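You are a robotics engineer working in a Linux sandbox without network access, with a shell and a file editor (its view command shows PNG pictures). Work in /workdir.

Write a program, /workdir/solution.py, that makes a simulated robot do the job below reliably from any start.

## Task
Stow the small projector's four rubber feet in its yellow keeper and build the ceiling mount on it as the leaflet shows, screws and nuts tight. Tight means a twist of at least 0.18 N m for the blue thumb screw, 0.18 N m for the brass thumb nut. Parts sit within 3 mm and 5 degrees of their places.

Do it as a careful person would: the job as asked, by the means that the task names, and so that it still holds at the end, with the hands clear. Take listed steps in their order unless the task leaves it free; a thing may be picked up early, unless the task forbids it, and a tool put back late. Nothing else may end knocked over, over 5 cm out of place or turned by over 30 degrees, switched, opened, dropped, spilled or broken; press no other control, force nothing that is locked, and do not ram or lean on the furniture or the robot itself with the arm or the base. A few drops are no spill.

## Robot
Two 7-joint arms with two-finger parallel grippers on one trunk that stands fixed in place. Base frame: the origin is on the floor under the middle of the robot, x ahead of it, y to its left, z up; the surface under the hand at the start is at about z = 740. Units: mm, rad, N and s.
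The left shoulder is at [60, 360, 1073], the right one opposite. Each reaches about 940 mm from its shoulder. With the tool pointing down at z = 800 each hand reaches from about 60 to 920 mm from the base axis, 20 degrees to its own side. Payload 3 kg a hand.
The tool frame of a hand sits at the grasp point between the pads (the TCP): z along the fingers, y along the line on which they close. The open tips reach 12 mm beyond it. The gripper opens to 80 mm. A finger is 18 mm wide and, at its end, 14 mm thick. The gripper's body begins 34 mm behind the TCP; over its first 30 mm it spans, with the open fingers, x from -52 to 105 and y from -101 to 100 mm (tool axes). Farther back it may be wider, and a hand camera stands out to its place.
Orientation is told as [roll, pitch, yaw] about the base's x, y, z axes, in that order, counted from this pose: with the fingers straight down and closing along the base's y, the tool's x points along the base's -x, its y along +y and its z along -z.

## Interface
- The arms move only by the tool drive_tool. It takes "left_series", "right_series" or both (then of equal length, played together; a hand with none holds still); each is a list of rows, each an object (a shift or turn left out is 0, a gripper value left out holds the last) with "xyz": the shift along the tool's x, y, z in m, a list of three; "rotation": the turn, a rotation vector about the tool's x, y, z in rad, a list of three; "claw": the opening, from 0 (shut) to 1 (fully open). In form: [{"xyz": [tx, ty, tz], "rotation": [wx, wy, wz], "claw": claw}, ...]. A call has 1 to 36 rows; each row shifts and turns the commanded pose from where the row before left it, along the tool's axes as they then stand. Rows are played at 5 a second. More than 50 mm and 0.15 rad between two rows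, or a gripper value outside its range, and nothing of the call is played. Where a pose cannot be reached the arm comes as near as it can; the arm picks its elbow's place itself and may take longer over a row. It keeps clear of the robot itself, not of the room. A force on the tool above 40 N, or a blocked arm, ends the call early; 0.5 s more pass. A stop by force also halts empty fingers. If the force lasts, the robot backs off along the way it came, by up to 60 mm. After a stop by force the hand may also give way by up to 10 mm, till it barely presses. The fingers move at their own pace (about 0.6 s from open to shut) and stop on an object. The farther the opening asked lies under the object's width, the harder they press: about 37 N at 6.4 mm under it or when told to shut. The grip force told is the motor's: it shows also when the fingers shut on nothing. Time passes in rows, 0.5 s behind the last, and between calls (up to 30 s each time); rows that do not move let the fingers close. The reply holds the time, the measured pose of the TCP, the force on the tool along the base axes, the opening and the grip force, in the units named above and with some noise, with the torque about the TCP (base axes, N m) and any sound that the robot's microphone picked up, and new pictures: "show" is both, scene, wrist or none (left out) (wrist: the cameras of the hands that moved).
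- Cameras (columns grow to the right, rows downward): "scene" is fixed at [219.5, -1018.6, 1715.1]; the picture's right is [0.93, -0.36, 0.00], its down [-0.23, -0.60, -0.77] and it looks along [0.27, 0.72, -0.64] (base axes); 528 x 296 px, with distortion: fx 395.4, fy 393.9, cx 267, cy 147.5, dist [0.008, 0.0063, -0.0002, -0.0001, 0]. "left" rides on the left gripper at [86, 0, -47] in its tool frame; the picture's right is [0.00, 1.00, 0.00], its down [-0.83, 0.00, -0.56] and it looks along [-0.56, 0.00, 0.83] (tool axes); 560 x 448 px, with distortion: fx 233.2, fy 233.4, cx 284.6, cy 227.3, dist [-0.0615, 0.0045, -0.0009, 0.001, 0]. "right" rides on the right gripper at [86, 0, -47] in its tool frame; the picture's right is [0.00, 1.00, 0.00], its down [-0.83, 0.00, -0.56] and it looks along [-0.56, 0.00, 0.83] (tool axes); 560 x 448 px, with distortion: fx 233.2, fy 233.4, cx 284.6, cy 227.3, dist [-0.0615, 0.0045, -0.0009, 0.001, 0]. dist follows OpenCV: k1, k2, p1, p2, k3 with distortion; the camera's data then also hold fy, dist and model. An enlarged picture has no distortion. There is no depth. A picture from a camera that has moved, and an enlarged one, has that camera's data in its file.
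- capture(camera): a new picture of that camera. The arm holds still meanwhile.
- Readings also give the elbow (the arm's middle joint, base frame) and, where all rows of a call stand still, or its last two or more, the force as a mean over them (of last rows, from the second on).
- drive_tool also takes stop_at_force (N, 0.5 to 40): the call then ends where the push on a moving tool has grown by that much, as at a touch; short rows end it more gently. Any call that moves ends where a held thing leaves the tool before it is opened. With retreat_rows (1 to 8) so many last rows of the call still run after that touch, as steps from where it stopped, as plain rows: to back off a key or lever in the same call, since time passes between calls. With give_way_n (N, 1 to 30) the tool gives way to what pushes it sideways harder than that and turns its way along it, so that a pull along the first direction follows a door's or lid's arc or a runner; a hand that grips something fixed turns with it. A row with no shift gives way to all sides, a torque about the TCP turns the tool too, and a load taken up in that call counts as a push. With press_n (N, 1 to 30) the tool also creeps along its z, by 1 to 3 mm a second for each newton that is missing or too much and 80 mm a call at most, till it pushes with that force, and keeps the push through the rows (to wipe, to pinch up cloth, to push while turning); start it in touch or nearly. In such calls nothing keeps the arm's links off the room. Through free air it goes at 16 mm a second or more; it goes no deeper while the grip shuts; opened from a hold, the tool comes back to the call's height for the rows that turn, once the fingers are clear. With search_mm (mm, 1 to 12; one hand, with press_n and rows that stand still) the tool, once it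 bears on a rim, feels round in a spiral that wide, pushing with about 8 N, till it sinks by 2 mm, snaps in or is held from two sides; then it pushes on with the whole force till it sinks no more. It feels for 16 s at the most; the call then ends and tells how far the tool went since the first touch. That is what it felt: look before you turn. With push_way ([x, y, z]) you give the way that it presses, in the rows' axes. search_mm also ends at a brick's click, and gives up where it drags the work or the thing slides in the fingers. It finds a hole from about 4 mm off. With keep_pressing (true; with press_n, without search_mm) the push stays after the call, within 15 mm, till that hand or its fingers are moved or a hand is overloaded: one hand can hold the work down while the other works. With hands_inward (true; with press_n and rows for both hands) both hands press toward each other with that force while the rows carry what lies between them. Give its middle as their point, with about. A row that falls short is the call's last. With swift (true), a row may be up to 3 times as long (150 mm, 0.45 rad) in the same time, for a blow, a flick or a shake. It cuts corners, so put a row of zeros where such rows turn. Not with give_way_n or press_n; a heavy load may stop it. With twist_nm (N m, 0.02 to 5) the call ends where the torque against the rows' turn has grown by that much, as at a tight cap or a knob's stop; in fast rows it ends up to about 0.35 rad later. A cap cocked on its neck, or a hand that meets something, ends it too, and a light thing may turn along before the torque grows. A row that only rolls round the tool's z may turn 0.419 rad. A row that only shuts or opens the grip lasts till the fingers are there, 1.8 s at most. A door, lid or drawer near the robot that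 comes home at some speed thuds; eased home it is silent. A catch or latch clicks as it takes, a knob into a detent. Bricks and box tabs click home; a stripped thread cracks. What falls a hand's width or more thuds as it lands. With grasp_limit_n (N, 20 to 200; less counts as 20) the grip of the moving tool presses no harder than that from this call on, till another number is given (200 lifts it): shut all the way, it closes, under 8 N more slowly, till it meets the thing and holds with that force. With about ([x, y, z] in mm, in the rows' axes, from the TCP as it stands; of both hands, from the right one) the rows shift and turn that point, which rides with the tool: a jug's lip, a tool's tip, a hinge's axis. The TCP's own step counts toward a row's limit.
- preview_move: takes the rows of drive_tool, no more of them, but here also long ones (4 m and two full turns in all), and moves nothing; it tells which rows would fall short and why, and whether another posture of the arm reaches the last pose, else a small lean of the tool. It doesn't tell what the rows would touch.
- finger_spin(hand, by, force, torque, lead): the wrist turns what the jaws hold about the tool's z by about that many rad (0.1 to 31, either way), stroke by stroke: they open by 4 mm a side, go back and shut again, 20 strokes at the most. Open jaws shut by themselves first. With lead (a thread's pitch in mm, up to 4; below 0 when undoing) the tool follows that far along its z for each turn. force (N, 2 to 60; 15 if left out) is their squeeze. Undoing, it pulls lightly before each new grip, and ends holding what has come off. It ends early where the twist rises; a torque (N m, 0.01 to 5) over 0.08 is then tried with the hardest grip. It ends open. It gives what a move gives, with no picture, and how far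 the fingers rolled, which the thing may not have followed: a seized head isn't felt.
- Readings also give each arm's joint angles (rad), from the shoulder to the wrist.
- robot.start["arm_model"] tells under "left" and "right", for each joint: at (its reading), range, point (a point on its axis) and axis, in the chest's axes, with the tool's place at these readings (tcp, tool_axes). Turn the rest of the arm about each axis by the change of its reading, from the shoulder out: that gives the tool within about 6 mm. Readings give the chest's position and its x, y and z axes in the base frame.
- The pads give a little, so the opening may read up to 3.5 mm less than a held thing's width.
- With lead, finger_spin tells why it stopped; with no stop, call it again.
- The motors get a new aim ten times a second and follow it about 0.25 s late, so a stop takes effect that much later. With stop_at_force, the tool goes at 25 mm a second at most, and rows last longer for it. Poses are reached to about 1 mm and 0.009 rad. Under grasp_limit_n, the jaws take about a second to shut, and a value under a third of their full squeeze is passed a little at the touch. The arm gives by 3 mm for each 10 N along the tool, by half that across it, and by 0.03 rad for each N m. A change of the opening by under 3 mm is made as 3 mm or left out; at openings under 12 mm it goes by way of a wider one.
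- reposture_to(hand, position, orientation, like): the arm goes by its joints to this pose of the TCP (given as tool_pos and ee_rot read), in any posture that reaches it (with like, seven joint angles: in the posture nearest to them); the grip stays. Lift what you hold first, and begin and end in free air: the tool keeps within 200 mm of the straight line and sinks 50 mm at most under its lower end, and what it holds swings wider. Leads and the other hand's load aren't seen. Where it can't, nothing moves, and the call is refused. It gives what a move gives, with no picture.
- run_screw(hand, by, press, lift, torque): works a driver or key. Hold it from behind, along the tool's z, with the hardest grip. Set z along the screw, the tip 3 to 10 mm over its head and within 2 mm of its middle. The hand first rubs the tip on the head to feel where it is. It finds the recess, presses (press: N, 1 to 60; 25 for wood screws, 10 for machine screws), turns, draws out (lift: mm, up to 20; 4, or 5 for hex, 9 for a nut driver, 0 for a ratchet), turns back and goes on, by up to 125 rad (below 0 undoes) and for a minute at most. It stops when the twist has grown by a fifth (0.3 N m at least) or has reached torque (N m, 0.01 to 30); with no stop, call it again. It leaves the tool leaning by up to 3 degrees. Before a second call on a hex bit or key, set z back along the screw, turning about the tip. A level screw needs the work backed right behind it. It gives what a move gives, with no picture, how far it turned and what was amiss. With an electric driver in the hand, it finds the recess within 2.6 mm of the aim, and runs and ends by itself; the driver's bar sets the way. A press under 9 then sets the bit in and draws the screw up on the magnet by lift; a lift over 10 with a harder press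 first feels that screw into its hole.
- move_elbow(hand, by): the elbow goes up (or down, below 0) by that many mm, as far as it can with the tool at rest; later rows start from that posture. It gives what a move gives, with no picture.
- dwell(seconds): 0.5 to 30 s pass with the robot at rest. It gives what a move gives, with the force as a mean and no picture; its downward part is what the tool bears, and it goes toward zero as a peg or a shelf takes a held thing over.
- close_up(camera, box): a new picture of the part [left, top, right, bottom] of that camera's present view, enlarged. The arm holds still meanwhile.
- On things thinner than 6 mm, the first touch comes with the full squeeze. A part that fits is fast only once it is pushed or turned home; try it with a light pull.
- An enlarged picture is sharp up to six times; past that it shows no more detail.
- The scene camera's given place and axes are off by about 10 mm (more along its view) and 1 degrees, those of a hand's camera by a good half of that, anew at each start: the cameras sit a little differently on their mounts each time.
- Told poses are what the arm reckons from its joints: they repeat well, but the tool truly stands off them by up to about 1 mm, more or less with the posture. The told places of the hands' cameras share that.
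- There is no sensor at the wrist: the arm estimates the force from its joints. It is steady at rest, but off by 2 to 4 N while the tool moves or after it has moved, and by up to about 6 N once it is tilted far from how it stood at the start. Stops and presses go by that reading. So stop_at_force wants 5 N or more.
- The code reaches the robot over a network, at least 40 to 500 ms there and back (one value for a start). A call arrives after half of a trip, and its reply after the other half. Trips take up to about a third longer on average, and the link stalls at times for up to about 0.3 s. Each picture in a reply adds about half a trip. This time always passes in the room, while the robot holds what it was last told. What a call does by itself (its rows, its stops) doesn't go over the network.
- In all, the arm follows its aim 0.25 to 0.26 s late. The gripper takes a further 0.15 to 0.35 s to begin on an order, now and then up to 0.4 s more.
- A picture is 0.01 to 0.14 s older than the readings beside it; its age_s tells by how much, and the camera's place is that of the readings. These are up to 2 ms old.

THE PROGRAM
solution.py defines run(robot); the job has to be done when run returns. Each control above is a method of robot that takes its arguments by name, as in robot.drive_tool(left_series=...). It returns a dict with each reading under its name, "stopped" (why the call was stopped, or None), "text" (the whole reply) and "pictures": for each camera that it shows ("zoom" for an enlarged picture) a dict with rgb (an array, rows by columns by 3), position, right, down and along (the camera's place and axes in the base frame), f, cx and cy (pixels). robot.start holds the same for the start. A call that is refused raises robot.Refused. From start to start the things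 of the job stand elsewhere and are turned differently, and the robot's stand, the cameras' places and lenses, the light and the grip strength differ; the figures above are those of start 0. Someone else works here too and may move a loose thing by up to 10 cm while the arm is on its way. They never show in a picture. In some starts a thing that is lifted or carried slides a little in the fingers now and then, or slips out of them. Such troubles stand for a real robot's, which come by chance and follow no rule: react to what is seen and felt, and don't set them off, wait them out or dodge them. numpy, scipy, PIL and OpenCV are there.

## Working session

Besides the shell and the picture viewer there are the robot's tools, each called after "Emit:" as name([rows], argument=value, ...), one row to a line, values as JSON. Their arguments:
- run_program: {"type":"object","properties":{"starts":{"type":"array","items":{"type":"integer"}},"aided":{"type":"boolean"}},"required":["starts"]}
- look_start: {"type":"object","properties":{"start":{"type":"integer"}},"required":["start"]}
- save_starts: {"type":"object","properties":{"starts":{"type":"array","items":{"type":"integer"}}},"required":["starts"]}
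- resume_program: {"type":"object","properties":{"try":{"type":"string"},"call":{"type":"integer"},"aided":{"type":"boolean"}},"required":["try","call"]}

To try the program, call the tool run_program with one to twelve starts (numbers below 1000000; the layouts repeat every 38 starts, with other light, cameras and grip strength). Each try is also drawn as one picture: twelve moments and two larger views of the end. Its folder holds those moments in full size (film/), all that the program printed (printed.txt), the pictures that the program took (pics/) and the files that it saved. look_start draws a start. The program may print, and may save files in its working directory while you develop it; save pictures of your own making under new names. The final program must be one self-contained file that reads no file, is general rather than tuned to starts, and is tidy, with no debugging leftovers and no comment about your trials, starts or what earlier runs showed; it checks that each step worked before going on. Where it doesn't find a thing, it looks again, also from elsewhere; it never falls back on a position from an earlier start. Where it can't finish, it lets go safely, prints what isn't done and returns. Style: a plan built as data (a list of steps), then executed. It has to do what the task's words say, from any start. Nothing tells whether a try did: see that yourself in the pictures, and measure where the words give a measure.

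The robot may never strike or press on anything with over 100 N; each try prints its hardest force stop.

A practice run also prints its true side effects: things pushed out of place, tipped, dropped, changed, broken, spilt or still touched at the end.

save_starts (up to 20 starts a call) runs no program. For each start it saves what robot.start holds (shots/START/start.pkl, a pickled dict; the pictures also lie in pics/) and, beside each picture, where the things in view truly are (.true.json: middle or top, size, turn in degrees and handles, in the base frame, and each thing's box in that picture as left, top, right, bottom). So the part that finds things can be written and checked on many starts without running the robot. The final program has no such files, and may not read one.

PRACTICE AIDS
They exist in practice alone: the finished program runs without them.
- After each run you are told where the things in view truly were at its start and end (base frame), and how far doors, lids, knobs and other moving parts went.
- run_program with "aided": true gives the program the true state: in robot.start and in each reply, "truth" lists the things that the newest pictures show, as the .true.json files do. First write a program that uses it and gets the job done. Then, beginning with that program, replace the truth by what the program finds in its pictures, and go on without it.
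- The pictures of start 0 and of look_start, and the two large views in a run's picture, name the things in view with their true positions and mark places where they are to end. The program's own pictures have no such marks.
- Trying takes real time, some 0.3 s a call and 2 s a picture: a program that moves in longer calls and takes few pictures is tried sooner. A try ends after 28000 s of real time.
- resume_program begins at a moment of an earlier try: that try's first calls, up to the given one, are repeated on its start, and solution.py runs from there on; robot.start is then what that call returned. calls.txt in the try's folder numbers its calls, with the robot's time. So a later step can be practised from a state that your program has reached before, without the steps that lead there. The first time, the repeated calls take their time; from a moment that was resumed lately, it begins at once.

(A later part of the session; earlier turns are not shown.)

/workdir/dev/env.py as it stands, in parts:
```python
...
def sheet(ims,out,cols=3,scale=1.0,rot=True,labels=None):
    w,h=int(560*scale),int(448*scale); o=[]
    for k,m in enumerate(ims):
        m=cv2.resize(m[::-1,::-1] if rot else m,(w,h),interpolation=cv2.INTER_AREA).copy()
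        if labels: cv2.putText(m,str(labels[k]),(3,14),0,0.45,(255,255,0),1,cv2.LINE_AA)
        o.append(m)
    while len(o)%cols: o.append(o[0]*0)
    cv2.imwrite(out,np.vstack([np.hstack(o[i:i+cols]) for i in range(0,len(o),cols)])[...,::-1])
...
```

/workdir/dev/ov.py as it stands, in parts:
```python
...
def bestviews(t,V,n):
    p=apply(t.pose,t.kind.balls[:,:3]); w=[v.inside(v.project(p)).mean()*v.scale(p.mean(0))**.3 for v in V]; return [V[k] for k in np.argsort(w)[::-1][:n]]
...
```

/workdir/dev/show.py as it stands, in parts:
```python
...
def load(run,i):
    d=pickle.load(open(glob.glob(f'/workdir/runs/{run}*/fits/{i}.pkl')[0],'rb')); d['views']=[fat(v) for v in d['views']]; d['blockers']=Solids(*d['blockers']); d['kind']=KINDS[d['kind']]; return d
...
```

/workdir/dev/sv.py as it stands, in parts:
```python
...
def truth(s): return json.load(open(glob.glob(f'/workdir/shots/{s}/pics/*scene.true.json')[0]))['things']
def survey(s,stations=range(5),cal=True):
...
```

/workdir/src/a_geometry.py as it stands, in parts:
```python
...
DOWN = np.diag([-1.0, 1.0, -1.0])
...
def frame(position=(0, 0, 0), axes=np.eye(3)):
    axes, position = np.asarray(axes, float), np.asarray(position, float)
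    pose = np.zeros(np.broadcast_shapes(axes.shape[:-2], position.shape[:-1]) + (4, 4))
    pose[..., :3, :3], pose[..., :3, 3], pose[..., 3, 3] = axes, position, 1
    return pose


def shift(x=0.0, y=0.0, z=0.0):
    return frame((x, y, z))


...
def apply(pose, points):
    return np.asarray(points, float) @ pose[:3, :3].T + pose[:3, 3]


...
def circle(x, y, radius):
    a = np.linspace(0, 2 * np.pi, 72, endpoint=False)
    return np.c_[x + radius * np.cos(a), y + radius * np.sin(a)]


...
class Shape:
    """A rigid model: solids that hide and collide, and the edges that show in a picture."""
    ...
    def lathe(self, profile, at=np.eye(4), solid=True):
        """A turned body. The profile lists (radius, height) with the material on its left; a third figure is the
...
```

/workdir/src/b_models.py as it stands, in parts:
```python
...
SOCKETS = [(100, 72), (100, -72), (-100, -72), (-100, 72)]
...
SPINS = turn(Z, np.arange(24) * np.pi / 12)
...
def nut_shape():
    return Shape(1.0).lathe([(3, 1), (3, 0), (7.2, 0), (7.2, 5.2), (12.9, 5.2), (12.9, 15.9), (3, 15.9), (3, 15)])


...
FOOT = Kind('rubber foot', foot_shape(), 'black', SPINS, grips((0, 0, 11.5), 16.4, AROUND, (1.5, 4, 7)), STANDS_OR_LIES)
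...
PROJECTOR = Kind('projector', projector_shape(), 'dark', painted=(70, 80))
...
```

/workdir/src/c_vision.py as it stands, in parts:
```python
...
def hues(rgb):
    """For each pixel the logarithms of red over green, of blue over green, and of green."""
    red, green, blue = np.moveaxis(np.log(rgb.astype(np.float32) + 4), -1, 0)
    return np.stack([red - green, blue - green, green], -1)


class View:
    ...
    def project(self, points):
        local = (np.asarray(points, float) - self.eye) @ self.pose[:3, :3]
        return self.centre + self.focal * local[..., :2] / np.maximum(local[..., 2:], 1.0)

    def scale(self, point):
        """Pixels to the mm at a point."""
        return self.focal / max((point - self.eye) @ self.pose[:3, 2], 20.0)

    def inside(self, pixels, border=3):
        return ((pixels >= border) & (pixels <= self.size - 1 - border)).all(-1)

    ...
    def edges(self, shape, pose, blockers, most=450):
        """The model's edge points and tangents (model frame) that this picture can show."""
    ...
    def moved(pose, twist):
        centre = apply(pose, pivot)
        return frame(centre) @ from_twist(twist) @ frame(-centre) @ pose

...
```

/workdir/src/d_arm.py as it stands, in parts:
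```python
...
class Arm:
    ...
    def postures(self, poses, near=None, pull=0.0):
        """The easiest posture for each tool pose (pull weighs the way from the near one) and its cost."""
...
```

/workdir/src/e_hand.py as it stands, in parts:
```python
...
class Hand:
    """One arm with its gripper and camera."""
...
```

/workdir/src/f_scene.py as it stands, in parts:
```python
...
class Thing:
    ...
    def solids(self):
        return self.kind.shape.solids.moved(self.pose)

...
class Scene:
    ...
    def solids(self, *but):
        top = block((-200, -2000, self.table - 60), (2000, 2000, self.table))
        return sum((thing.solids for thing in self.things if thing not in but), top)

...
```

```bash
cd /workdir; for f in dev/h.py dev/exp2.py dev/collect2.py dev/env.py dev/sv.py dev/d1.py dev/dall.sh dev/ov.py dev/show.py dev/build.sh dev/mont.py; do echo "### $f"; cat $f; done
```

```text
### dev/h.py
import pickle,time,os,glob,traceback
np.set_printoptions(precision=2,suppress=True,linewidth=170)
LOG=dict(n=0,calls=0)
KINDS=[FOOT,SPACER,SCREW,NUT,PIN,ARM,DISC,POST,PROJECTOR,SCREW_TRAY,ARM_TRAY,STAND,LEAFLET]
def slim(v): return dict(jpg=cv2.imencode('.jpg',v.rgb,[1,97,cv2.IMWRITE_JPEG_SAMPLING_FACTOR,cv2.IMWRITE_JPEG_SAMPLING_FACTOR_444])[1],f=v.focal,cx=v.centre[0],cy=v.centre[1],pose=v.pose,hand=(v.hand.poses,v.hand.sizes))
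_refit=Worker.refit; _fit=fit; LAST=[]
def fit(*a,**k):
    r=_fit(*a,**k); LAST.append(r); return r
def refit(self,thing,views,*a,**k):
    old=thing.pose; del LAST[:]; ok=_refit(self,thing,views,*a,**k); LOG['n']+=1; b=self.scene.solids(thing)
    best=max(LAST,key=lambda f:f.support) if LAST else Fit(old,0,0,0); d=apply(best.pose,thing.kind.middle)-apply(old,thing.kind.middle)
    print('  fit#%d %s %s sup %s n %d d'%(LOG['n'],thing.kind.name,'ok' if ok else 'FAIL',[round(float(f.support),2) for f in LAST][:4],best.count),d,'rot %.1f'%np.degrees(apart(old,best.pose)[1]))
    os.makedirs('fits',exist_ok=True)
    pickle.dump(dict(kind=thing.kind.name,old=old,new=best.pose,views=[slim(v) for v in views if v],blockers=(b.poses,b.sizes),a=a,k=k),open('fits/%d.pkl'%LOG['n'],'wb'))
    return ok
Worker.refit=refit
_call=Hand.call
def call(self,control,**a):
    LOG['calls']+=1; r=_call(self,control,**a)
    if r.get('stopped'): print('   [%d %s stopped: %s]'%(LOG['calls'],control,str(r['stopped'])[:150]))
    if control=='finger_spin' or 'search_mm' in a or 'ound' in r.get('text',''): print('   TEXT',' | '.join(l for l in r['text'].split('\n') if not l.startswith(('left_','right_','chest','t:')))[:420])
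    return r
Hand.call=call
def save(w,plan,k):
    h=w.hands[0]; h.call('dwell',seconds=0.5); os.makedirs('/workdir/ck',exist_ok=True)
    st=dict(k=k,calls=LOG['calls'],n=LOG['n'],model=h.readings['arm_model'],pics=LOG['pics'],mounts=[x.mount for x in w.hands],table=w.scene.table,free=w.scene.free,
        things=[(t.kind.name,t.pose,[i for i,s in enumerate(plan) if s is t.step]) for t in w.scene.things])
    pickle.dump(st,open('/workdir/ck/%s.pkl'%key(h.readings),'wb')); print('== checkpoint step',k,'call',LOG['calls'],'t',h.readings['t'],'cpu %.0f'%time.process_time())
def key(r): return '%.1f_%.1f_%.1f'%(r['t'],r['left_tool_pos'][0],r['right_tool_pos'][0])
def restore(robot,plan):
    f='/workdir/ck/%s.pkl'%key(robot.start)
    if robot.start['t']<1: LOG['pics']=robot.start['pictures']; return Worker(robot),None
    st=pickle.load(open(f,'rb')); robot.start['arm_model']=st['model']; robot.start['pictures']=LOG['pics']=st['pics']; w=Worker(robot)
    LOG['calls']=st['calls']; LOG['n']=st['n']; w.scene.table=st['table']; w.scene.free=st['free']
    for x,m in zip(w.hands,st['mounts']): x.mount=m
    for n,p,s in st['things']:
        t=Thing([k for k in KINDS if k.name==n][0],p); t.step=plan[s[0]] if s else None; w.scene.things.append(t)
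    return w,st['k']
### dev/exp2.py
def scene0(w):
    M=pickle.load(open('/workdir/dev/M0.pkl','rb'))
    for h in w.hands: h.mount=M[h.side]
    P=shift(672.3,4.4,739.5)@turn(Z,rad(-179.25)); T=[(PROJECTOR,P)]+[(FOOT,P@shift(x,y,89)) for x,y in SOCKETS]
    T+=[(SPACER,shift(x,y,740)) for x,y in[(596,-440),(614,-403),(580,-154),(472,47)]]
    for x,y,a in[(478,-122,-24),(457,-68,94)]: T+=[(SCREW,shift(x,y,740)@turn(Z,rad(a+180))@SCREW.rests[0])]
    T+=[(ARM,shift(x,y,z)@turn(Z,rad(a))@turn(Y,rad(19))@shift(-22.5,0,2)) for x,y,z,a in[(633,389,752,80),(621,211,758,-83)]]
    T+=[(DISC,shift(770,-322,743)@turn(Z,rad(5))),(POST,shift(794.6,316,740)@turn(Z,rad(-68.3))),(PIN,frame([543,-337,764.5],swing(Z,-X))),(NUT,shift(547.4,-444.4,740))]
    T+=[(SCREW_TRAY,shift(585,-285,740)),(ARM_TRAY,shift(606,224,740)),(STAND,shift(775,228,740)),(LEAFLET,shift(848,10,740))]
    w.scene.things=[Thing(*t) for t in T]
    w.scene.free=np.array([(x,y) for x in range(380,760,20) for y in range(-400,400,20)],float)
def run(robot):
    plan=build_plan(); w,k0=restore(robot,plan)
    if k0 is None: scene0(w); k0=0
    for k in range(k0,19):
        step=plan[k]; print('STEP',k,step.text)
        for n in range(4):
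          try:
            loose=[t for t in w.scene.all(step.kind) if not t.step]; t0=time.process_time()
            if not loose: break
            thing,tr=w.planner.transfers(loose,w.goal(step),n*.5)[0]
            print(' transfer',tr.hand.side,thing.middle,'->',tr.target[:3,3],tr.final,'lean',np.degrees(np.arccos([-(p@tr.grip.tool)[2,2] for p in(tr.source,tr.target)])),'%.1fs'%(time.process_time()-t0))
            if not tr.hand.load: w.pick(thing,tr)
            print('   gap',tr.hand.gap); target=w.put(step,tr); extra(w,step,tr,k); w.release(tr.hand); print('   result',to_twist(inverse(target)@thing.pose)*[1,1,1,57,57,57])
            if tr.final:
                thing.pose=min(thing.pose@step.kind.turns,key=lambda p:apart(p,w.goal(step))[1]); thing.step=step
                if step.kind is SCREW: tighten(w,thing,step)
                break
          except Setback as e:
            print('SETBACK',e); h=tr.hand
            if h.load and h.gap<h.grip.width-3: h.load=None
            if not h.load:
                h.jaws(60); T=frame(thing.middle+[0,0,200])@turn(Z,1.5*(1 if h.side=='right' else -1))@turn(Y,.3)@frame(axes=DOWN); w.travel(h,h.arm.postures(T[None])[0][0]); v=h.look(thing.middle,160)
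                F=[_fit(thing.kind.shape,shift(*thing.middle[:2],740+z)@turn(Z,a)@thing.kind.rests[0],[v],(30,30,5,.1,.1,.2),Solids(),45,3) for a in np.arange(24)*np.pi/12 for z in(0,6)]
                f=max(F,key=lambda f:f.support); print('refound',f.support,f.pose[:3,3]); thing.pose=f.pose
        save(w,plan,k+1)
def spin_on(h,step):
    for i in range(5):
        z=h.pose[2,3]; q=h.joints[6]; t=h.readings['t']; r=h.call('finger_spin',hand=h.side,by=20,force=15,torque=0.25,lead=step.pitch); print('   spin dz %.2f q7 %.2f->%.2f dt %.0f gap %.1f'%(h.pose[2,3]-z,q,h.joints[6],h.readings['t']-t,h.gap),h.reading('ft_force'))
        cv2.imwrite('spin%d.png'%LOG['calls'],h.look(h.pose[:3,3]-[0,0,10],30).rgb[::-1,::-1,::-1])
        if 'twist' in r['text']: break
def tighten(w,thing,step):
    g=[g for g in SCREW.grips if g.tool[2,2]<-.999][0]; P=frame(thing.pose[:3,3])@SPINS
    c=[h.arm.postures(P@g.tool) for h in w.hands]; k=int(np.argmin([np.sort(x[1])[8] for x in c])); h=w.hands[k]; q,cost=c[k]; i=np.argmin(cost+.3*(q[:,6]+.8)**2)
    tr=Transfer(h,g,P[i],q[i],None,None,True); w.pick.__func__
    thing.pose=P[i]; w.travel(h,w.planner.follow(h,q[i],[P[i]@g.tool@shift(z=-70)])[0]); h.jaws(35); w.refit(thing,[h.look(thing.middle,30)]); print('   before',apply(inverse(w.scene.projector.pose),thing.pose[:3,3]),thing.pose[:3,2])
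    T=frame(apply(thing.pose,[0,0,13]))@frame(axes=P[i][:3,:3])@shift(z=-13)@g.tool; h.move(T@shift(z=-26)); h.move(T,step=5,stop_at_force=7); spin_on(h,step)
    h.move(h.pose@shift(z=-70),step=20,rest=1); w.refit(thing,[h.look(thing.middle,30)]); print('   after',apply(inverse(w.scene.projector.pose),thing.pose[:3,3]),thing.pose[:3,2])
def extra(w,step,tr,k):
    h=tr.hand
    if k==0:
        for n in (5,15,28):
            r=h.play([{'xyz':[0,0,0]}]*8,press_n=n); print('press',n,h.pose[:3,3],h.reading('ft_force'))
            v=h.look(h.load.middle,25); cv2.imwrite('press%d.png'%n,v.rgb[::-1,::-1,::-1])
        h.move(shift(z=3)@h.pose,step=1,rest=3); print('pull',h.pose[:3,3],h.reading('ft_force')); h.move(shift(z=-3)@h.pose,step=1,stop_at_force=6)
    if step.kind is NUT and tr.final: spin_on(h,step)
### dev/collect2.py
def keeper_rough(views,table=740.):
    xs=np.arange(250,1000,2.); ys=np.arange(-350,450,2.); P=np.stack([*np.meshgrid(xs,ys,indexing='ij'),np.full((len(xs),len(ys)),table+84)],-1)
    S={k:np.zeros(P.shape[:2]) for k in 'ydn'}
    for h in set(v.side for v in views):
        V=[v for v in views if v.side==h]; ref=np.median(np.vstack([v.rgb[::8,::8].reshape(-1,3) for v in V]),0)
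        for v in V:
            L=np.log((cv2.blur(v.rgb,(3,3))+2.)/(ref+2)).astype(np.float32); u=v.project(P).astype(np.float32); ok=v.inside(u)
            m=cv2.remap(L,u,None,cv2.INTER_LINEAR); S['n']+=ok; S['y']+=ok*((m[...,2]-m[...,1]<-.45)&(m[...,1]>-.8)); S['d']+=ok*(m[...,0]<-.8)
    Yl,D=[(S[k]/np.maximum(S['n'],1)).astype(np.float32) for k in 'yd']; best=[]
    g=np.stack(np.meshgrid(np.arange(-100,101)*2.,np.arange(-100,101)*2.,indexing='ij'),-1)
    for a in np.arange(120)*np.pi/60:
        q=g@rotation(Z,a)[:2,:2]; k1=((abs(q[...,0])<69)&(abs(q[...,1]+82.4)<13)).astype(np.float32); k2=((abs(q[...,0])<125)&(abs(q[...,1]-20)<80)).astype(np.float32)
        s=cv2.filter2D(Yl,-1,k1/k1.sum())+.3*cv2.filter2D(D,-1,k2/k2.sum()); i=np.unravel_index(s.argmax(),s.shape); best.append((s[i],a,xs[i[0]],ys[i[1]]))
    s,a,x,y=max(best); return shift(x,y,table)@turn(Z,a),s
def run(robot):
    w=Worker(robot); sc=w.scene; out=dict(survey=[],cal=[])
    slab=Thing(Kind('slab',Shape().box((250,-900,0),(1300,900,272)),'grey'),shift(z=740)); sc.things=[slab]; views=[]
    for h in w.hands:
        s=1 if h.side=='left' else -1; out[h.side+'_told']=h.mount
        for k,(x,y,a) in enumerate([(470,280,0),(745,200,0),(745,130,180),(600,330,-90),(600,90,90)]):
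            q,c=h.arm.postures(frame([[x,s*y,1050]],rotation(Z,s*rad(a))@DOWN),h.joints,.05)
            if not np.isfinite(c[0]): print('unreachable',h.side,k); continue
            try: w.travel(h,q[0])
            except Setback as e: print(h.side,k,e); continue
            for r in range(2):
                for c in range(3):
                    v=h.zoom([c*186.5,r*149,c*186.5+186.5,r*149+149]); v.side=h.side; views.append(v); out['survey'].append((h.side,k,h.pose,slim(v)))
    P,s=keeper_rough(views); print('projector',P[:3,3],np.degrees(heading(P)),s); out['P']=P
    far=PROJECTOR.shape.solids.moved(P).bounds()[1][:,0].max()
    sc.things=[Thing(Kind('slab',Shape().box((250,-900,0),(1300,900,110)).box((min(far,800),-900,0),(1300,900,272)),'grey'),shift(z=740))]
    K=apply(P,[0,-82.4,85]); KS=keeper_shape()
    for h in w.hands[::-1]:
        opts=[(a,p,d) for a in range(-180,180,30) for p in(10,35,55) for d in(190,320)]
        C=np.array([frame(K)@turn(Z,rad(a))@turn(Y,rad(34-p))@frame(axes=DOWN@h.mount[:3,:3])@shift(z=-d) for a,p,d in opts]); T=C@inverse(h.mount)
        q,c=h.arm.postures(T); ok=(c<2.5)&(w.planner.room(h,q,sc.solids(),80)>12); F=np.c_[C[:,:3,:3].reshape(-1,9),[o[2]/110 for o in opts]]
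        merit=np.where(ok,9-c,-np.inf); V=[]
        for n in range(7):
            i=merit.argmax(); merit=np.minimum(merit,np.linalg.norm(F-F[i],axis=1)-.2*np.where(ok,c,0))
            try: w.travel(h,q[i])
            except Setback as e: print(h.side,opts[i],e); continue
            h.call('dwell',seconds=.5); v=h.look(K,85); V.append(v); out['cal'].append((h.side,opts[i],h.pose,slim(v)))
        print(h.side,ok.sum(),[round(float(_fit(KS,P,[v],[15,15,15,.03,.03,.06],search=16,reach=3,play=.01).support),2) for v in V])
    pickle.dump(out,open('survey.pkl','wb')); print('t',h.readings['t'])
### dev/env.py
import glob,pickle,sys,json,os,time
os.environ.setdefault('OPENBLAS_NUM_THREADS','1')
for _f in sorted(glob.glob('/workdir/src/*.py')): exec(compile(open(_f).read(),_f,'exec'))
np.set_printoptions(precision=2,suppress=True,linewidth=170)
def draw(view,items,blockers=None,gamma=0.7,size=None):
    im=(255*(view.rgb/255.)**gamma).astype(np.uint8).copy()
    for k,(sh,po) in enumerate(items):
        p,t=view.edges(sh,po,blockers or Solids(),most=1500)
        for u in view.project(apply(po,p)): cv2.circle(im,tuple(np.round(u*16).astype(int)),12,[(0,255,0),(255,0,255),(0,255,255)][k%3],-1,cv2.LINE_AA,4)
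    return im
def sheet(ims,out,cols=3,scale=1.0,rot=True,labels=None):
    w,h=int(560*scale),int(448*scale); o=[]
    for k,m in enumerate(ims):
        m=cv2.resize(m[::-1,::-1] if rot else m,(w,h),interpolation=cv2.INTER_AREA).copy()
        if labels: cv2.putText(m,str(labels[k]),(3,14),0,0.45,(255,255,0),1,cv2.LINE_AA)
        o.append(m)
    while len(o)%cols: o.append(o[0]*0)
    cv2.imwrite(out,np.vstack([np.hstack(o[i:i+cols]) for i in range(0,len(o),cols)])[...,::-1])
def camT(p):
    T=np.eye(4); u,_,v=np.linalg.svd(np.array([p['right'],p['down'],p['along']]).T); T[:3,:3]=u@v; T[:3,3]=p['position']; return T
### dev/sv.py
exec(open('/workdir/dev/show.py').read().split("if __name__")[0])
STARTS=[0,12,1,4,5,9,11,13,15,16,21,24,31,32]
def raw(s): return pickle.load(open(glob.glob(f'/workdir/runs/01[45]_start{s}/survey.pkl')[0],'rb'))
def truth(s): return json.load(open(glob.glob(f'/workdir/shots/{s}/pics/*scene.true.json')[0]))['things']
def survey(s,stations=range(5),cal=True):
    d=raw(s); C=pickle.load(open('/workdir/dev/cal.pkl','rb'))[s]; V=[]; W={}
    for side,p in pickle.load(open(f'/workdir/shots/{s}/start.pkl','rb'))['pictures'].items():
        f=hues(p['rgb']).reshape(-1,3); W[side]=np.median(f[(f[:,0]-f[:,1]>.45)&(f[:,2]>3.9)],0)
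    for side,k,tool,v in d['survey']:
        if k in stations:
            v=fat(v); v.side=side; v.station=k; v.wood=W[side]
            if cal: v.pose=v.pose@C[side][0]
            V.append(v)
    return V,between(C['left'][1],C['right'][1],.5)
### dev/d1.py
exec(open('/workdir/dev/mos.py').read().split("if len(sys")[0])
NAMES=dict(SPACER='spacer',ARM='arm',DISC='disc',POST='post',PIN='pin',SCREW='screw')
ST=[int(c) for c in os.environ.get('ST','01234')]
for s in map(int,sys.argv[1:]):
    V,P=survey(s,ST); sc=Scene(P[2,3]); sc.things=[Thing(PROJECTOR,P)]+[Thing(FOOT,P@shift(x,y,89)) for x,y in SOCKETS]; T=truth(s); rnd=np.random.default_rng(0); t0=time.time(); print('== start',s)
    map_table(V,sc,([250,-600],[1020,620]))
    for kind,n in STOCK.items():
        t1=time.time(); top=130 if kind in(LEAFLET,POST) else 55
        F=find(kind,n,V,sc,([290,-580,sc.table-3],[1020,620,sc.table+top]),rnd); sc.things+=F[:n]; F=[(*t.note,t) for t in F]
        C=np.array([t['centre'] for t in T if kind.name.split()[-1] in t['name'] and kind.grips]).reshape(-1,3)
        print('  %-11s %.1fs'%(kind.name,time.time()-t1),' '.join(('| ' if i==n else '')+'%.2f/%.2f(%d°%s)'%(f[0],f[1],np.degrees(np.arccos(f[2].pose[2,2])),' e%.0f'%np.linalg.norm(C-f[2].middle,axis=1).min() if len(C) and np.linalg.norm(C-f[2].middle,axis=1).min()<25 else '') for i,f in enumerate(F)))
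    pickle.dump((sc.free,sc.outline),open(f'/workdir/dev/scenes/{s}t.pkl','wb')); pickle.dump([(t.kind.name,t.pose) for t in sc.things],open(f'/workdir/dev/scenes/{s}.pkl','wb'))
### dev/dall.sh
cd /workdir; (python dev/d1.py 5 24 0 12 1 4 9 > /tmp/a.txt &  python dev/d1.py 11 13 15 16 21 31 32 > /tmp/b.txt; wait)
cat /tmp/a.txt /tmp/b.txt | sed 's/  */ /g; s/mount//; s/thumb//; s/locking//; s/drop//; s/ [0-9.]*s / /; s/0\.//g; s/\(| [^ (]*\).*/\1/; s/\/[0-9.-]*//g; s/(0°)//g; s/ e[012])/)/g; s/screw tray/T1/; s/arm tray/T2/; s/post stand/St/; s/leaflet/L/; s/== start//' | paste - - - - - - - - - - - - | sed 's/\t//g; s/  */ /g'
### dev/ov.py
# ov.py start:kind[:index][:nviews] ... -> overlays in best survey views ; start:all -> mosaic
exec(open('/workdir/dev/mos.py').read().split("if len(sys")[0])
def scene(s):
    sc=Scene(740.); sc.things=[Thing(KINDS[n],p) for n,p in pickle.load(open(f'/workdir/dev/scenes/{s}.pkl','rb'))]; return sc
def bestviews(t,V,n):
    p=apply(t.pose,t.kind.balls[:,:3]); w=[v.inside(v.project(p)).mean()*v.scale(p.mean(0))**.3 for v in V]; return [V[k] for k in np.argsort(w)[::-1][:n]]
if __name__=='__main__' and sys.argv[0].endswith('ov.py'):
    I=[];L=[];M=[]
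    for a in sys.argv[1:]:
        a=a.split(':'); s=int(a[0]); V,P=survey(s); sc=scene(s)
        if a[1]=='all':
            m,pr=mosaic(V,res=1.5); m=m.copy()
            for t in sc.things:
                for u in pr(apply(t.pose,t.kind.shape.edges[:,:3]))*1.25/1.25: cv2.circle(m,tuple(np.round(u*16).astype(int)),6,(0,255,0) if t.kind.grips else (255,0,255),-1,cv2.LINE_AA,4)
            cv2.putText(m,str(s),(5,25),0,0.9,(0,255,0),2); M.append(m); continue
        t=[t for t in sc.things if a[1] in t.kind.name][int(a[2]) if len(a)>2 else 0]
        for v in bestviews(t,V,int(a[3]) if len(a)>3 else 3):
            m=draw(v,[(t.kind.shape,t.pose)],sc.solids(t))
            if t.kind.radius<50:
                c=v.project(t.middle); r=max(t.kind.radius*1.8*v.scale(t.middle),30); m=cv2.warpAffine((255*(v.rgb/255.)**.7).astype(np.uint8),np.array([[224/r,0,280-c[0]*224/r],[0,224/r,224-c[1]*224/r]]),(560,448),flags=cv2.INTER_CUBIC)
                for u in (v.project(apply(t.pose,v.edges(t.kind.shape,t.pose,sc.solids(t))[0]))-c)*224/r+[280,224]: cv2.circle(m,tuple(np.round(u).astype(int)),2,(0,255,0),-1)
            I.append(m); L.append(':'.join(a))
    if M:
        while len(M)%2: M.append(M[0]*0)
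        cv2.imwrite('m1.png',np.vstack([np.hstack(M[i:i+2]) for i in range(0,len(M),2)])[...,::-1])
    else: sheet(I,'m1.png',int(os.environ.get('C',3)),float(os.environ.get('S',1)),labels=L)
### dev/show.py
# usage: show.py RUN ids... [c=cols s=scale] : overlays (green=new, magenta=old if o=1)
exec(open('/workdir/dev/env.py').read())
KINDS={k.name:k for k in globals().values() if isinstance(k,Kind)}
def fat(d): return View(dict(rgb=cv2.imdecode(d['jpg'],1),f=d['f'],cx=d['cx'],cy=d['cy']),d['pose'],Solids(*d['hand']))
def load(run,i):
    d=pickle.load(open(glob.glob(f'/workdir/runs/{run}*/fits/{i}.pkl')[0],'rb')); d['views']=[fat(v) for v in d['views']]; d['blockers']=Solids(*d['blockers']); d['kind']=KINDS[d['kind']]; return d
if __name__=='__main__' and len(sys.argv)>2:
    o=dict(c=4,s=.7,o=0,g=.7,n=1); o.update({a[0]:float(a[2:]) for a in sys.argv[2:] if '=' in a}); I=[];L=[]
    for i in sys.argv[2:]:
        if '=' in i: continue
        d=load(sys.argv[1],i)
        for v in d['views'][:4]: I.append(draw(v,[(d['kind'].shape,d['new'])]*int(o['n'])+[(d['kind'].shape,d['old'])]*int(o['o']),d['blockers'],o['g'])); L.append(i)
    sheet(I,'/workdir/m1.png',int(o['c']),o['s'],labels=L)
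### dev/build.sh
#!/bin/bash
cd /workdir; cat src/*.py $(for e in "$@"; do echo dev/$e.py; done) > solution.py; python -c "import ast;ast.parse(open('solution.py').read())" && wc -l solution.py
### dev/mont.py
import sys
from PIL import Image, ImageDraw
def mont(files,out,cols=3,scale=1.0,rot=0,label=True):
    ims=[Image.open(f).convert('RGB').rotate(rot,expand=True) for f in files]
    w=max(i.width for i in ims);h=max(i.height for i in ims)
    w=int(w*scale);h=int(h*scale)
    rows=(len(ims)+cols-1)//cols
    W=Image.new('RGB',(w*cols,h*rows))
    for k,(m,f) in enumerate(zip(ims,files)):
        m=m.resize((int(m.width*scale),int(m.height*scale)),Image.LANCZOS)
        if label: ImageDraw.Draw(m).text((3,3),'/'.join(f.split('/')[-3::2]),fill=(0,255,0))
        W.paste(m,((k%cols)*w,(k//cols)*h))
    W.save(out)
if __name__=='__main__':
    out=sys.argv[1];cols=int(sys.argv[2]);sc=float(sys.argv[3]);rot=int(sys.argv[4])
    mont(sys.argv[5:],out,cols,sc,rot)
```

View /workdir/start0/pics/000_scene.png

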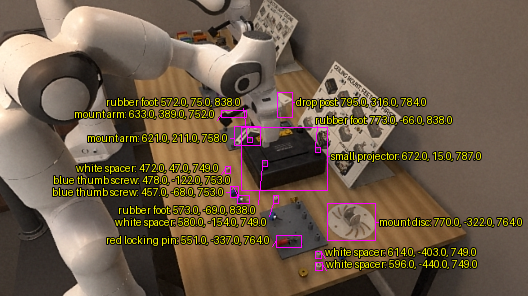

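```bash
cd /workdir; ls runs; ls ck; ls runs/013_start0 | head; cat runs/013_start0/printed.txt | cut -c1-200 | tail -60; ls runs/005_start0/pics | head -60 | tr '\n' ' '
```

```text
003_start0
004_start0
005_start0
006_start0
006_start1
006_start10
006_start11
006_start2
006_start3
006_start4
006_start5
006_start6
006_start7
006_start8
006_start9
007_start0
008_start0
009_start0
010_start0
011_start0
012_start0
013_start0
014_start0
014_start12
015_start1
015_start11
015_start13
015_start15
015_start16
015_start21
015_start24
015_start31
015_start32
015_start4
015_start5
015_start9
101.0_380.2_616.6.pkl
117.0_379.9_621.0.pkl
126.2_380.0_573.1.pkl
151.2_380.0_570.6.pkl
159.5_380.0_573.1.pkl
179.1_770.4_380.2.pkl
196.8_379.9_571.8.pkl
207.6_380.1_763.8.pkl
225.2_379.9_752.5.pkl
26.0_725.1_379.8.pkl
39.2_724.6_380.0.pkl
50.3_689.1_379.8.pkl
63.5_690.3_380.0.pkl
73.0_654.6_379.8.pkl
86.8_650.7_380.0.pkl
calls.txt
film
film.png
fits
pics
press15.png
press28.png
press5.png
printed.txt
solution.py
  fit#16 rubber foot ok sup [0.86] n 72 d [ 0.24 -0.79  1.17] rot 0.9
  fit#17 rubber foot ok sup [0.66, 0.64] n 51 d [-0.    2.13 -2.28] rot 3.1
   gap 14.6
  fit#18 projector ok sup [0.74, 0.74] n 228 d [-0.19  0.05 -0.41] rot 0.3
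  fit#19 rubber foot ok sup [0.69, 0.7] n 51 d [ 0.2   0.27 -0.34] rot 2.3
   left 2.12 off [0.65 0.56 2.11] F [0.4 0.8 4.8]
  fit#20 rubber foot ok sup [0.88] n 65 d [-1.53 -1.36  2.68] rot 1.5
   result [-1.41  0.02  4.79 -0.17  1.24  0.24]
== checkpoint step 4 call 87 t 117.0 cpu 3
STEP 4 set spacer 1 in its socket
 transfer right [ 596.   -440.    749.45] -> [573.19 -68.68 829.55] True lean [0.   0.28] 0.5s
  fit#21 spacer ok sup [0.86] n 172 d [ 0.09  0.64 -0.69] rot 0.2
SETBACK the jaws did not close on the spacer as planned
refound 0.7809830256485438 [ 614.07 -401.64  737.43]
 transfer right [ 614.   -403.    749.45] -> [573.19 -68.68 829.55] True lean [0.   0.28] 1.6s
  fit#22 spacer ok sup [0.87] n 171 d [ 0.18  0.49 -0.34] rot 0.1
  fit#23 spacer ok sup [0.75, 0.75] n 118 d [0.05 0.32 0.02] rot 0.3
   gap 15.1
  fit#24 projector ok sup [0.68, 0.68] n 128 d [ 0.36 -1.34  0.62] rot 0.1
  fit#25 spacer ok sup [0.73, 0.73] n 117 d [-0.04  0.03 -0.02] rot 0.1
   left -0.40 off [-0.52  0.94 -0.4 ] F [-1.1  3.3  2. ]
  fit#26 spacer ok sup [0.87] n 151 d [-0.39 -0.55 -0.88] rot 0.3
   result [ 0.39  0.87 -1.28 -0.16 -0.06  0.08]
== checkpoint step 5 call 117 t 159.5 cpu 6
STEP 5 set spacer 2 in its socket
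 transfer right [ 614.09 -401.69  746.87] -> [571.79  73.92 829.6 ] True lean [0.35 0.31] 0.3s
  fit#27 spacer FAIL sup [0.03, 0.09] n 151 d [2.85 3.44 1.41] rot 0.2
SETBACK the spacer is not seen where it should be
refound 0.5642616811075899 [ 636.01 -358.03  738.55]
 transfer right [472.    47.   749.45] -> [571.79  73.92 829.6 ] True lean [0.   0.31] 1.6s
  fit#28 spacer ok sup [0.86] n 171 d [ 0.31 -0.36 -0.25] rot 0.2
  fit#29 spacer ok sup [0.77, 0.77] n 119 d [0.39 0.03 0.03] rot 0.5
   gap 15.1
  fit#30 projector ok sup [0.66, 0.66] n 195 d [-0.75  0.35  0.15] rot 0.0
  fit#31 spacer ok sup [0.81] n 119 d [-0.01  0.01 -0.03] rot 0.1
   left -0.37 off [ 0.45  0.41 -0.38] F [ 2.3  3.3 -0.1]
  fit#32 spacer ok sup [0.84] n 151 d [-0.11 -0.22 -0.42] rot 0.4
   result [ 0.43 -0.06 -0.8   0.17 -0.42  0.04]
== checkpoint step 6 call 143 t 196.8 cpu 9
STEP 6 set spacer 3 in its socket
 transfer right [ 580.   -154.    749.45] -> [771.07  76.75 829.19] True lean [15.   14.73] 0.2s
  fit#33 spacer ok sup [0.8] n 172 d [ 0.48  1.18 -0.36] rot 0.2
  fit#34 spacer ok sup [0.73, 0.73] n 108 d [ 0.36  0.67 -0.05] rot 0.5
   gap 14.9
  fit#35 projector ok sup [0.63, 0.63] n 133 d [-0.44  0.54  1.2 ] rot 0.1
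  fit#36 spacer ok sup [0.79, 0.79] n 107 d [-1.54 -0.87  0.48] rot 0.7
   left 1.17 off [ 0.57 -0.16  1.17] F [2.4 2.  2.1]
  fit#37 spacer ok sup [0.37, 0.73] n 149 d [ 0.33 -0.11 -2.75] rot 0.3
   result [ 0.6  -0.65 -1.57  0.15  0.01 -0.09]
== checkpoint step 7 call 163 t 225.2 cpu 10
STEP 7 set spacer 4 in its socket
Traceback (most recent call last):
  File "solution.py", line 1335, in run
    thing,tr=w.planner.transfers(loose,w.goal(step),n*.5)[0]
             ~~~~~~~~~~~~~~~~~~~~~~~~~~~~~~~~~~~~~~~~~~~~^^^
IndexError: list index out of range
000_left.json 000_left.png 000_right.json 000_right.png 000_scene.json 000_scene.png 003_zoom.json 003_zoom.png 005_zoom.json 005_zoom.png 007_zoom.json 007_zoom.png 008_zoom.json 008_zoom.png 011_zoom.json 011_zoom.png 012_right.json 012_right.png 014_zoom.json 014_zoom.png 025_zoom.json 025_zoom.png 030_zoom.json 030_zoom.png 035_zoom.json 035_zoom.png 040_zoom.json 040_zoom.png 045_zoom.json 045_zoom.png 050_zoom.json 050_zoom.png 055_zoom.json 055_zoom.png 060_zoom.json 060_zoom.png 065_zoom.json 065_zoom.png 070_zoom.json 070_zoom.png 075_zoom.json 075_zoom.png 080_zoom.json 080_zoom.png 085_zoom.json 085_zoom.png 090_zoom.json 090_zoom.png 095_zoom.json 095_zoom.png 100_zoom.json 100_zoom.png 105_zoom.json 105_zoom.png 109_zoom.json 109_zoom.png 114_zoom.json 114_zoom.png 119_zoom.json 119_zoom.png 
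```

```bash
cd /workdir; cat > /tmp/r.py <<'E'
exec(open('/workdir/dev/sv.py').read())
st=pickle.load(open('shots/0/start.pkl','rb'))
hands=[Hand(None,s,st) for s in('left','right')]
print(json.dumps(truth(0)[0])[:600])
print(hands[0].arm.low,hands[0].arm.high,hands[1].arm.low,hands[1].arm.high)
for s in range(38):
    T=truth(s); F=np.array([t['centre'] for t in T if 'foot' in t['name']]); p=[t for t in T if 'projector' in t['name']][0]
    d=[min(np.linalg.norm(f[:2]-h.arm.shoulder[:2]) for h in hands) for f in F]
    print(s,p['centre'][:2],p.get('turn_deg',p.get('yaw')),np.round(sorted(d)[::-1]),end=' | ' if s%2==0 else '\n')
for r in (740,760,770,780,790,800,805,810):
    P=frame([hands[0].arm.shoulder[0]+r*.95,360-r*.312,865],DOWN)@SPINS
    q,c=hands[0].arm.postures(P); print(r,np.isfinite(c).sum(),np.sort(c)[[0,8]],q[c.argmin()])
E
python /tmp/r.py
```

```text
{"name": "small projector", "centre": [672.0, 15.0, 787.0], "size": [260.0, 231.0, 94.0], "yaw": -179.0, "tilt": 0, "foot_top_z": [740.0, 834.0], "box": [241, 127, 327, 190]}
[-2.86 -1.73 -2.86  0.1  -2.86 -0.58 -3.65] [2.86 1.73 2.86 3.04 2.86 3.12 2.08] [-2.86 -1.73 -2.86  0.1  -2.86 -0.58 -3.65] [2.86 1.73 2.86 3.04 2.86 3.12 2.08]
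0 [672.0, 15.0] -179.0 [771. 766. 590. 586.] | 1 [627.0, 5.0] -90.0 [702. 697. 571. 566.]
2 [668.0, 21.0] -94.0 [740. 737. 610. 602.] | 3 [603.0, 91.0] -94.0 [708. 657. 593. 516.]
4 [655.0, 113.0] -178.0 [771. 717. 599. 528.] | 5 [672.0, 145.0] 2.0 [764. 720. 586. 527.]
6 [633.0, 39.0] -89.0 [722. 690. 594. 556.] | 7 [709.0, -22.0] -88.0 [780. 775. 649. 637.]
8 [639.0, 80.0] -90.0 [744. 686. 619. 548.] | 9 [669.0, 89.0] -86.0 [784. 705. 653. 569.]
10 [545.0, 29.0] -2.0 [667. 639. 506. 459.] | 11 [726.0, 89.0] -16.0 [826. 815. 630. 614.]
12 [781.0, 17.0] -178.0 [875. 865. 688. 681.] | 13 [677.0, 127.0] -88.0 [776. 709. 651. 569.]
14 [689.0, 80.0] -90.0 [789. 734. 662. 596.] | 15 [635.0, 124.0] -180.0 [747. 697. 572. 506.]
16 [456.0, 114.0] 178.0 [594. 532. 438. 349.] | 17 [657.0, -1.0] -92.0 [732. 724. 598. 593.]
18 [710.0, -39.0] 4.0 [806. 800. 633. 609.] | 19 [658.0, -10.0] -89.0 [731. 727. 601. 593.]
20 [776.0, -40.0] 180.0 [884. 850. 703. 660.] | 21 [698.0, 83.0] 94.0 [786. 713. 656. 578.]
22 [639.0, 30.0] -90.0 [723. 701. 594. 567.] | 23 [497.0, 110.0] -4.0 [620. 569. 451. 379.]
24 [585.0, 167.0] 92.0 [657. 589. 535. 448.] | 25 [662.0, 17.0] -6.0 [760. 759. 593. 569.]
26 [693.0, 97.0] -92.0 [794. 738. 672. 597.] | 27 [687.0, 69.0] -2.0 [807. 759. 631. 568.]
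28 [689.0, 30.0] -90.0 [769. 748. 638. 613.] | 29 [600.0, 138.0] -95.0 [697. 644. 568. 501.]
30 [624.0, -23.0] -84.0 [702. 692. 571. 563.] | 31 [687.0, -22.0] -87.0 [756. 754. 628. 617.]
32 [736.0, 123.0] -90.0 [830. 771. 701. 630.] | 33 [639.0, -20.0] -90.0 [719. 704. 589. 571.]
34 [750.0, -16.0] 6.0 [848. 831. 657. 656.] | 35 [677.0, 39.0] -92.0 [756. 739. 629. 601.]
36 [639.0, 30.0] -90.0 [723. 701. 594. 567.] | 37 [683.0, -8.0] -91.0 [757. 747. 623. 614.]
740 24 [0.03 0.1 ] [ 0.23  0.84  0.12  1.34 -0.11  0.97 -0.94]
760 24 [0.04 0.1 ] [ 0.33  0.92 -0.01  1.2   0.01  1.03 -0.74]
770 24 [0.05 0.11] [ 0.33  0.96 -0.01  1.12  0.01  1.06 -0.74]
780 24 [0.05 0.12] [ 0.33  1.01 -0.01  1.02  0.01  1.11 -0.74]
790 24 [0.24 0.31] [ 0.33  1.08 -0.02  0.91  0.01  1.16 -0.74]
800 23 [0.99 1.07] [ 0.33  1.16 -0.02  0.75  0.02  1.23 -0.74]
805 0 [inf inf] [ 0.    0.3   0.    1.8   0.    1.1  -0.79]
810 0 [inf inf] [ 0.    0.3   0.    1.8   0.    1.1  -0.79]
```

```bash
cd /workdir; python - <<'E'
import re
p='src/b_models.py'; s=open(p).read()
s=s.replace("""    return Shape(1.0).lathe([(3, 1), (3, 0), (7.2, 0), (7.2, 5.2), (12.9, 5.2), (12.9, 15.9), (3, 15.9), (3, 15)])""",
"""    return Shape(1.0).lathe([(3, 1), (3, 0), (7.2, 0), (7.2, 5.4), (13.05, 5.4), (12.55, 15.9), (3, 15.9), (3, 15)])""")
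open(p,'w').write(s)
E
cat dev/tune.py dev/mos.py; sed -n 1,14p runs/013_start0/printed.txt | cut -c1-200; sed -n 1,12p runs/013_start0/calls.txt | cut -c1-250
```

```text
exec(open('/workdir/dev/ov.py').read().split("if __name__=='__main__' and sys")[0])
def tune(build,p,cases,step=.3,rounds=2,spread=(2,2,2,.03,.03,.03),reach=1.2,fixed=()):
    """cases: (views,pose,blockers); p: dict"""
    p=dict(p)
    def sc(p,keep=False):
        s=build(**p); F=[fit(s,c[1],c[0],spread,c[2],0,reach,.3) for c in cases]
        if keep:
            for c,f in zip(cases,F): c[1]=f.pose
        return np.mean([f.support for f in F])
    b=sc(p,True); print('start',round(b,3))
    for r in range(rounds):
        for k in p:
            if k in fixed: continue
            o=[sc({**p,k:p[k]+d}) for d in(-step,step)]; cur=o[0]+o[1]-2*b
            st=np.clip(-step*(o[1]-o[0])/2/cur,-1.5*step,1.5*step) if cur<0 else step*np.sign(o[1]-o[0]); q={**p,k:round(float(p[k]+st),2)}; n=sc(q)
            if n>b-.001: p,b=q,n
        b=sc(p,True); step*=.6; print(round(b,3),p,flush=True)
    return p
def cases(name,starts,n=4,ok=lambda t:True):
    C=[]
    for s in starts:
        V,P=survey(s); sc=scene(s)
        for t in sc.things:
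            if name in t.kind.name and ok(t): C.append([bestviews(t,V,n),t.pose,sc.solids(t)])
        del V
    return C
exec(open('/workdir/dev/sv.py').read())
def mosaic(V,z=748,res=1.25):
    xs=np.arange(1060,280,-res); ys=np.arange(660,-560,-res); P=np.stack([*np.meshgrid(xs,ys,indexing='ij'),np.full((len(xs),len(ys)),z)],-1)
    out=np.zeros(P.shape[:2]+(3,),np.uint8); best=np.full(P.shape[:2],-1.)
    for v in V:
        u=v.project(P).astype(np.float32); d=unit(v.eye-P)[...,2]*v.inside(u,0); m=(d>best)&(d>0); out[m]=cv2.remap(v.rgb,u,None,cv2.INTER_LINEAR)[m]; best[m]=d[m]
    return out,lambda p:np.stack([(660-p[...,1])/res,(1060-p[...,0])/res],-1)
if len(sys.argv)>1 and sys.argv[0].endswith('mos.py'):
    I=[mosaic(survey(int(s))[0])[0] for s in sys.argv[1:]]
    cv2.imwrite('m1.png',np.vstack([np.hstack(I[i:i+2]) for i in range(0,len(I),2)])[...,::-1])
STEP 0 stow rubber foot 1 in the keeper
 transfer left [571.37  75.08 836.52] -> [725.22  87.5  821.5 ] True lean [0. 0.] 0.5s
  fit#1 rubber foot ok sup [0.87] n 74 d [0.68 1.03 2.05] rot 0.4
  fit#2 rubber foot FAIL sup [0.4, 0.4] n 51 d [-0.02 -1.81 -1.55] rot 0.1
   gap 14.6
  fit#3 projector ok sup [0.66, 0.66] n 209 d [0.65 0.18 0.97] rot 0.1
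  fit#4 rubber foot ok sup [0.53, 0.53] n 51 d [ 1.28 -1.06 -1.09] rot 0.1
   [16 drive_tool stopped: stopped in row 4 (left hand): the force on the tool changed by as much as was asked; the commanded pose now lies on the row's line, as far along as th]
   left 2.30 off [ 0.9 -0.3  2.3] F [-0.1 -0.8  0. ]
press 5 [725.2  88.7 843.9] [ 0.1 -0.7  4.8]
press 15 [726.   88.2 842.1] [-2.9  1.1 14. ]
press 28 [726.3  87.6 839.9] [-8.   1.8 29. ]
pull [726.3  87.6 839.9] [-5.3  0.5 24.2]
   [24 drive_tool stopped: stopped in row 5 (left hand): the force on the tool changed by as much as was asked; the commanded pose now lies on the row's line, as far along as th]
1 2.4 s reposture_to
2 4.8 s reposture_to
3 6.5 s drive_tool
4 6.8 s close_up
5 8.1 s drive_tool
6 10.1 s drive_tool
7 11.5 s drive_tool
8 13.1 s drive_tool
9 13.4 s close_up
10 15.6 s reposture_to
11 16.6 s reposture_to
12 16.9 s close_up
```

```bash
cd /workdir; cat > /tmp/f.py <<'E'
exec(open('/workdir/dev/ov.py').read().split("if __name__=='__main__' and")[0])
I=[]
for s in (0,12,4,9,21,32):
    V,P=survey(s); t=Thing(FOOT,P@shift(*SOCKETS[s%4],89)); H=[];D=[]
    for v in bestviews(t,V,4):
        h=hues(cv2.blur(v.rgb,(5,5)))-v.wood
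        u=v.project(apply(t.pose,[[0,0,16],[0,0,11]])).astype(int); H+=[h[y,x] for x,y in u if v.inside(np.array([x,y]))]
        u=v.project(apply(P,[[*(np.array(SOCKETS[s%4])*[.7,.9]),80],[*(np.array(SOCKETS[s%4])*[1,.6]),80]])).astype(int); D+=[h[y,x] for x,y in u if v.inside(np.array([x,y]))]
    print(s,'foot',np.median(H,0),np.std(H,0),'deck',np.median(D,0),np.std(D,0))
    for v in bestviews(t,V,2):
        c=v.project(t.middle); r=25*v.scale(t.middle); m=cv2.warpAffine((255*(v.rgb/255.)**.5).astype(np.uint8),np.array([[224/r,0,280-c[0]*224/r],[0,224/r,224-c[1]*224/r]]),(560,448),flags=cv2.INTER_CUBIC)
        for u in (v.project(apply(t.pose,v.edges(t.kind.shape,t.pose,PROJECTOR.shape.solids.moved(P))[0]))-c)*224/r+[280,224]: cv2.circle(m,tuple(np.round(u).astype(int)),2,(0,255,0),-1)
        I.append(m)
sheet(I,'m1.png',4,.55)
E
python /tmp/f.py
```

```text
0 foot [-0.19  0.37 -0.46] [0.02 0.02 0.19] deck [-0.17  0.37 -0.95] [0.03 0.04 0.28]
12 foot [-0.17  0.37 -0.48] [0.01 0.   0.09] deck [-0.17  0.38 -0.93] [0.03 0.03 0.33]
4 foot [-0.19  0.39 -0.5 ] [0.02 0.03 0.13] deck [-0.2   0.4  -1.16] [0.03 0.02 0.33]
9 foot [-0.19  0.38 -0.59] [0.02 0.03 0.12] deck [-0.24  0.42 -0.65] [0.05 0.03 0.27]
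21 foot [-0.19  0.37 -0.61] [0.01 0.01 0.13] deck [-0.21  0.39 -0.95] [0.02 0.01 0.24]
32 foot [-0.2   0.38 -0.66] [0.02 0.02 0.08] deck [-0.18  0.4  -1.42] [0.03 0.03 0.41]
```

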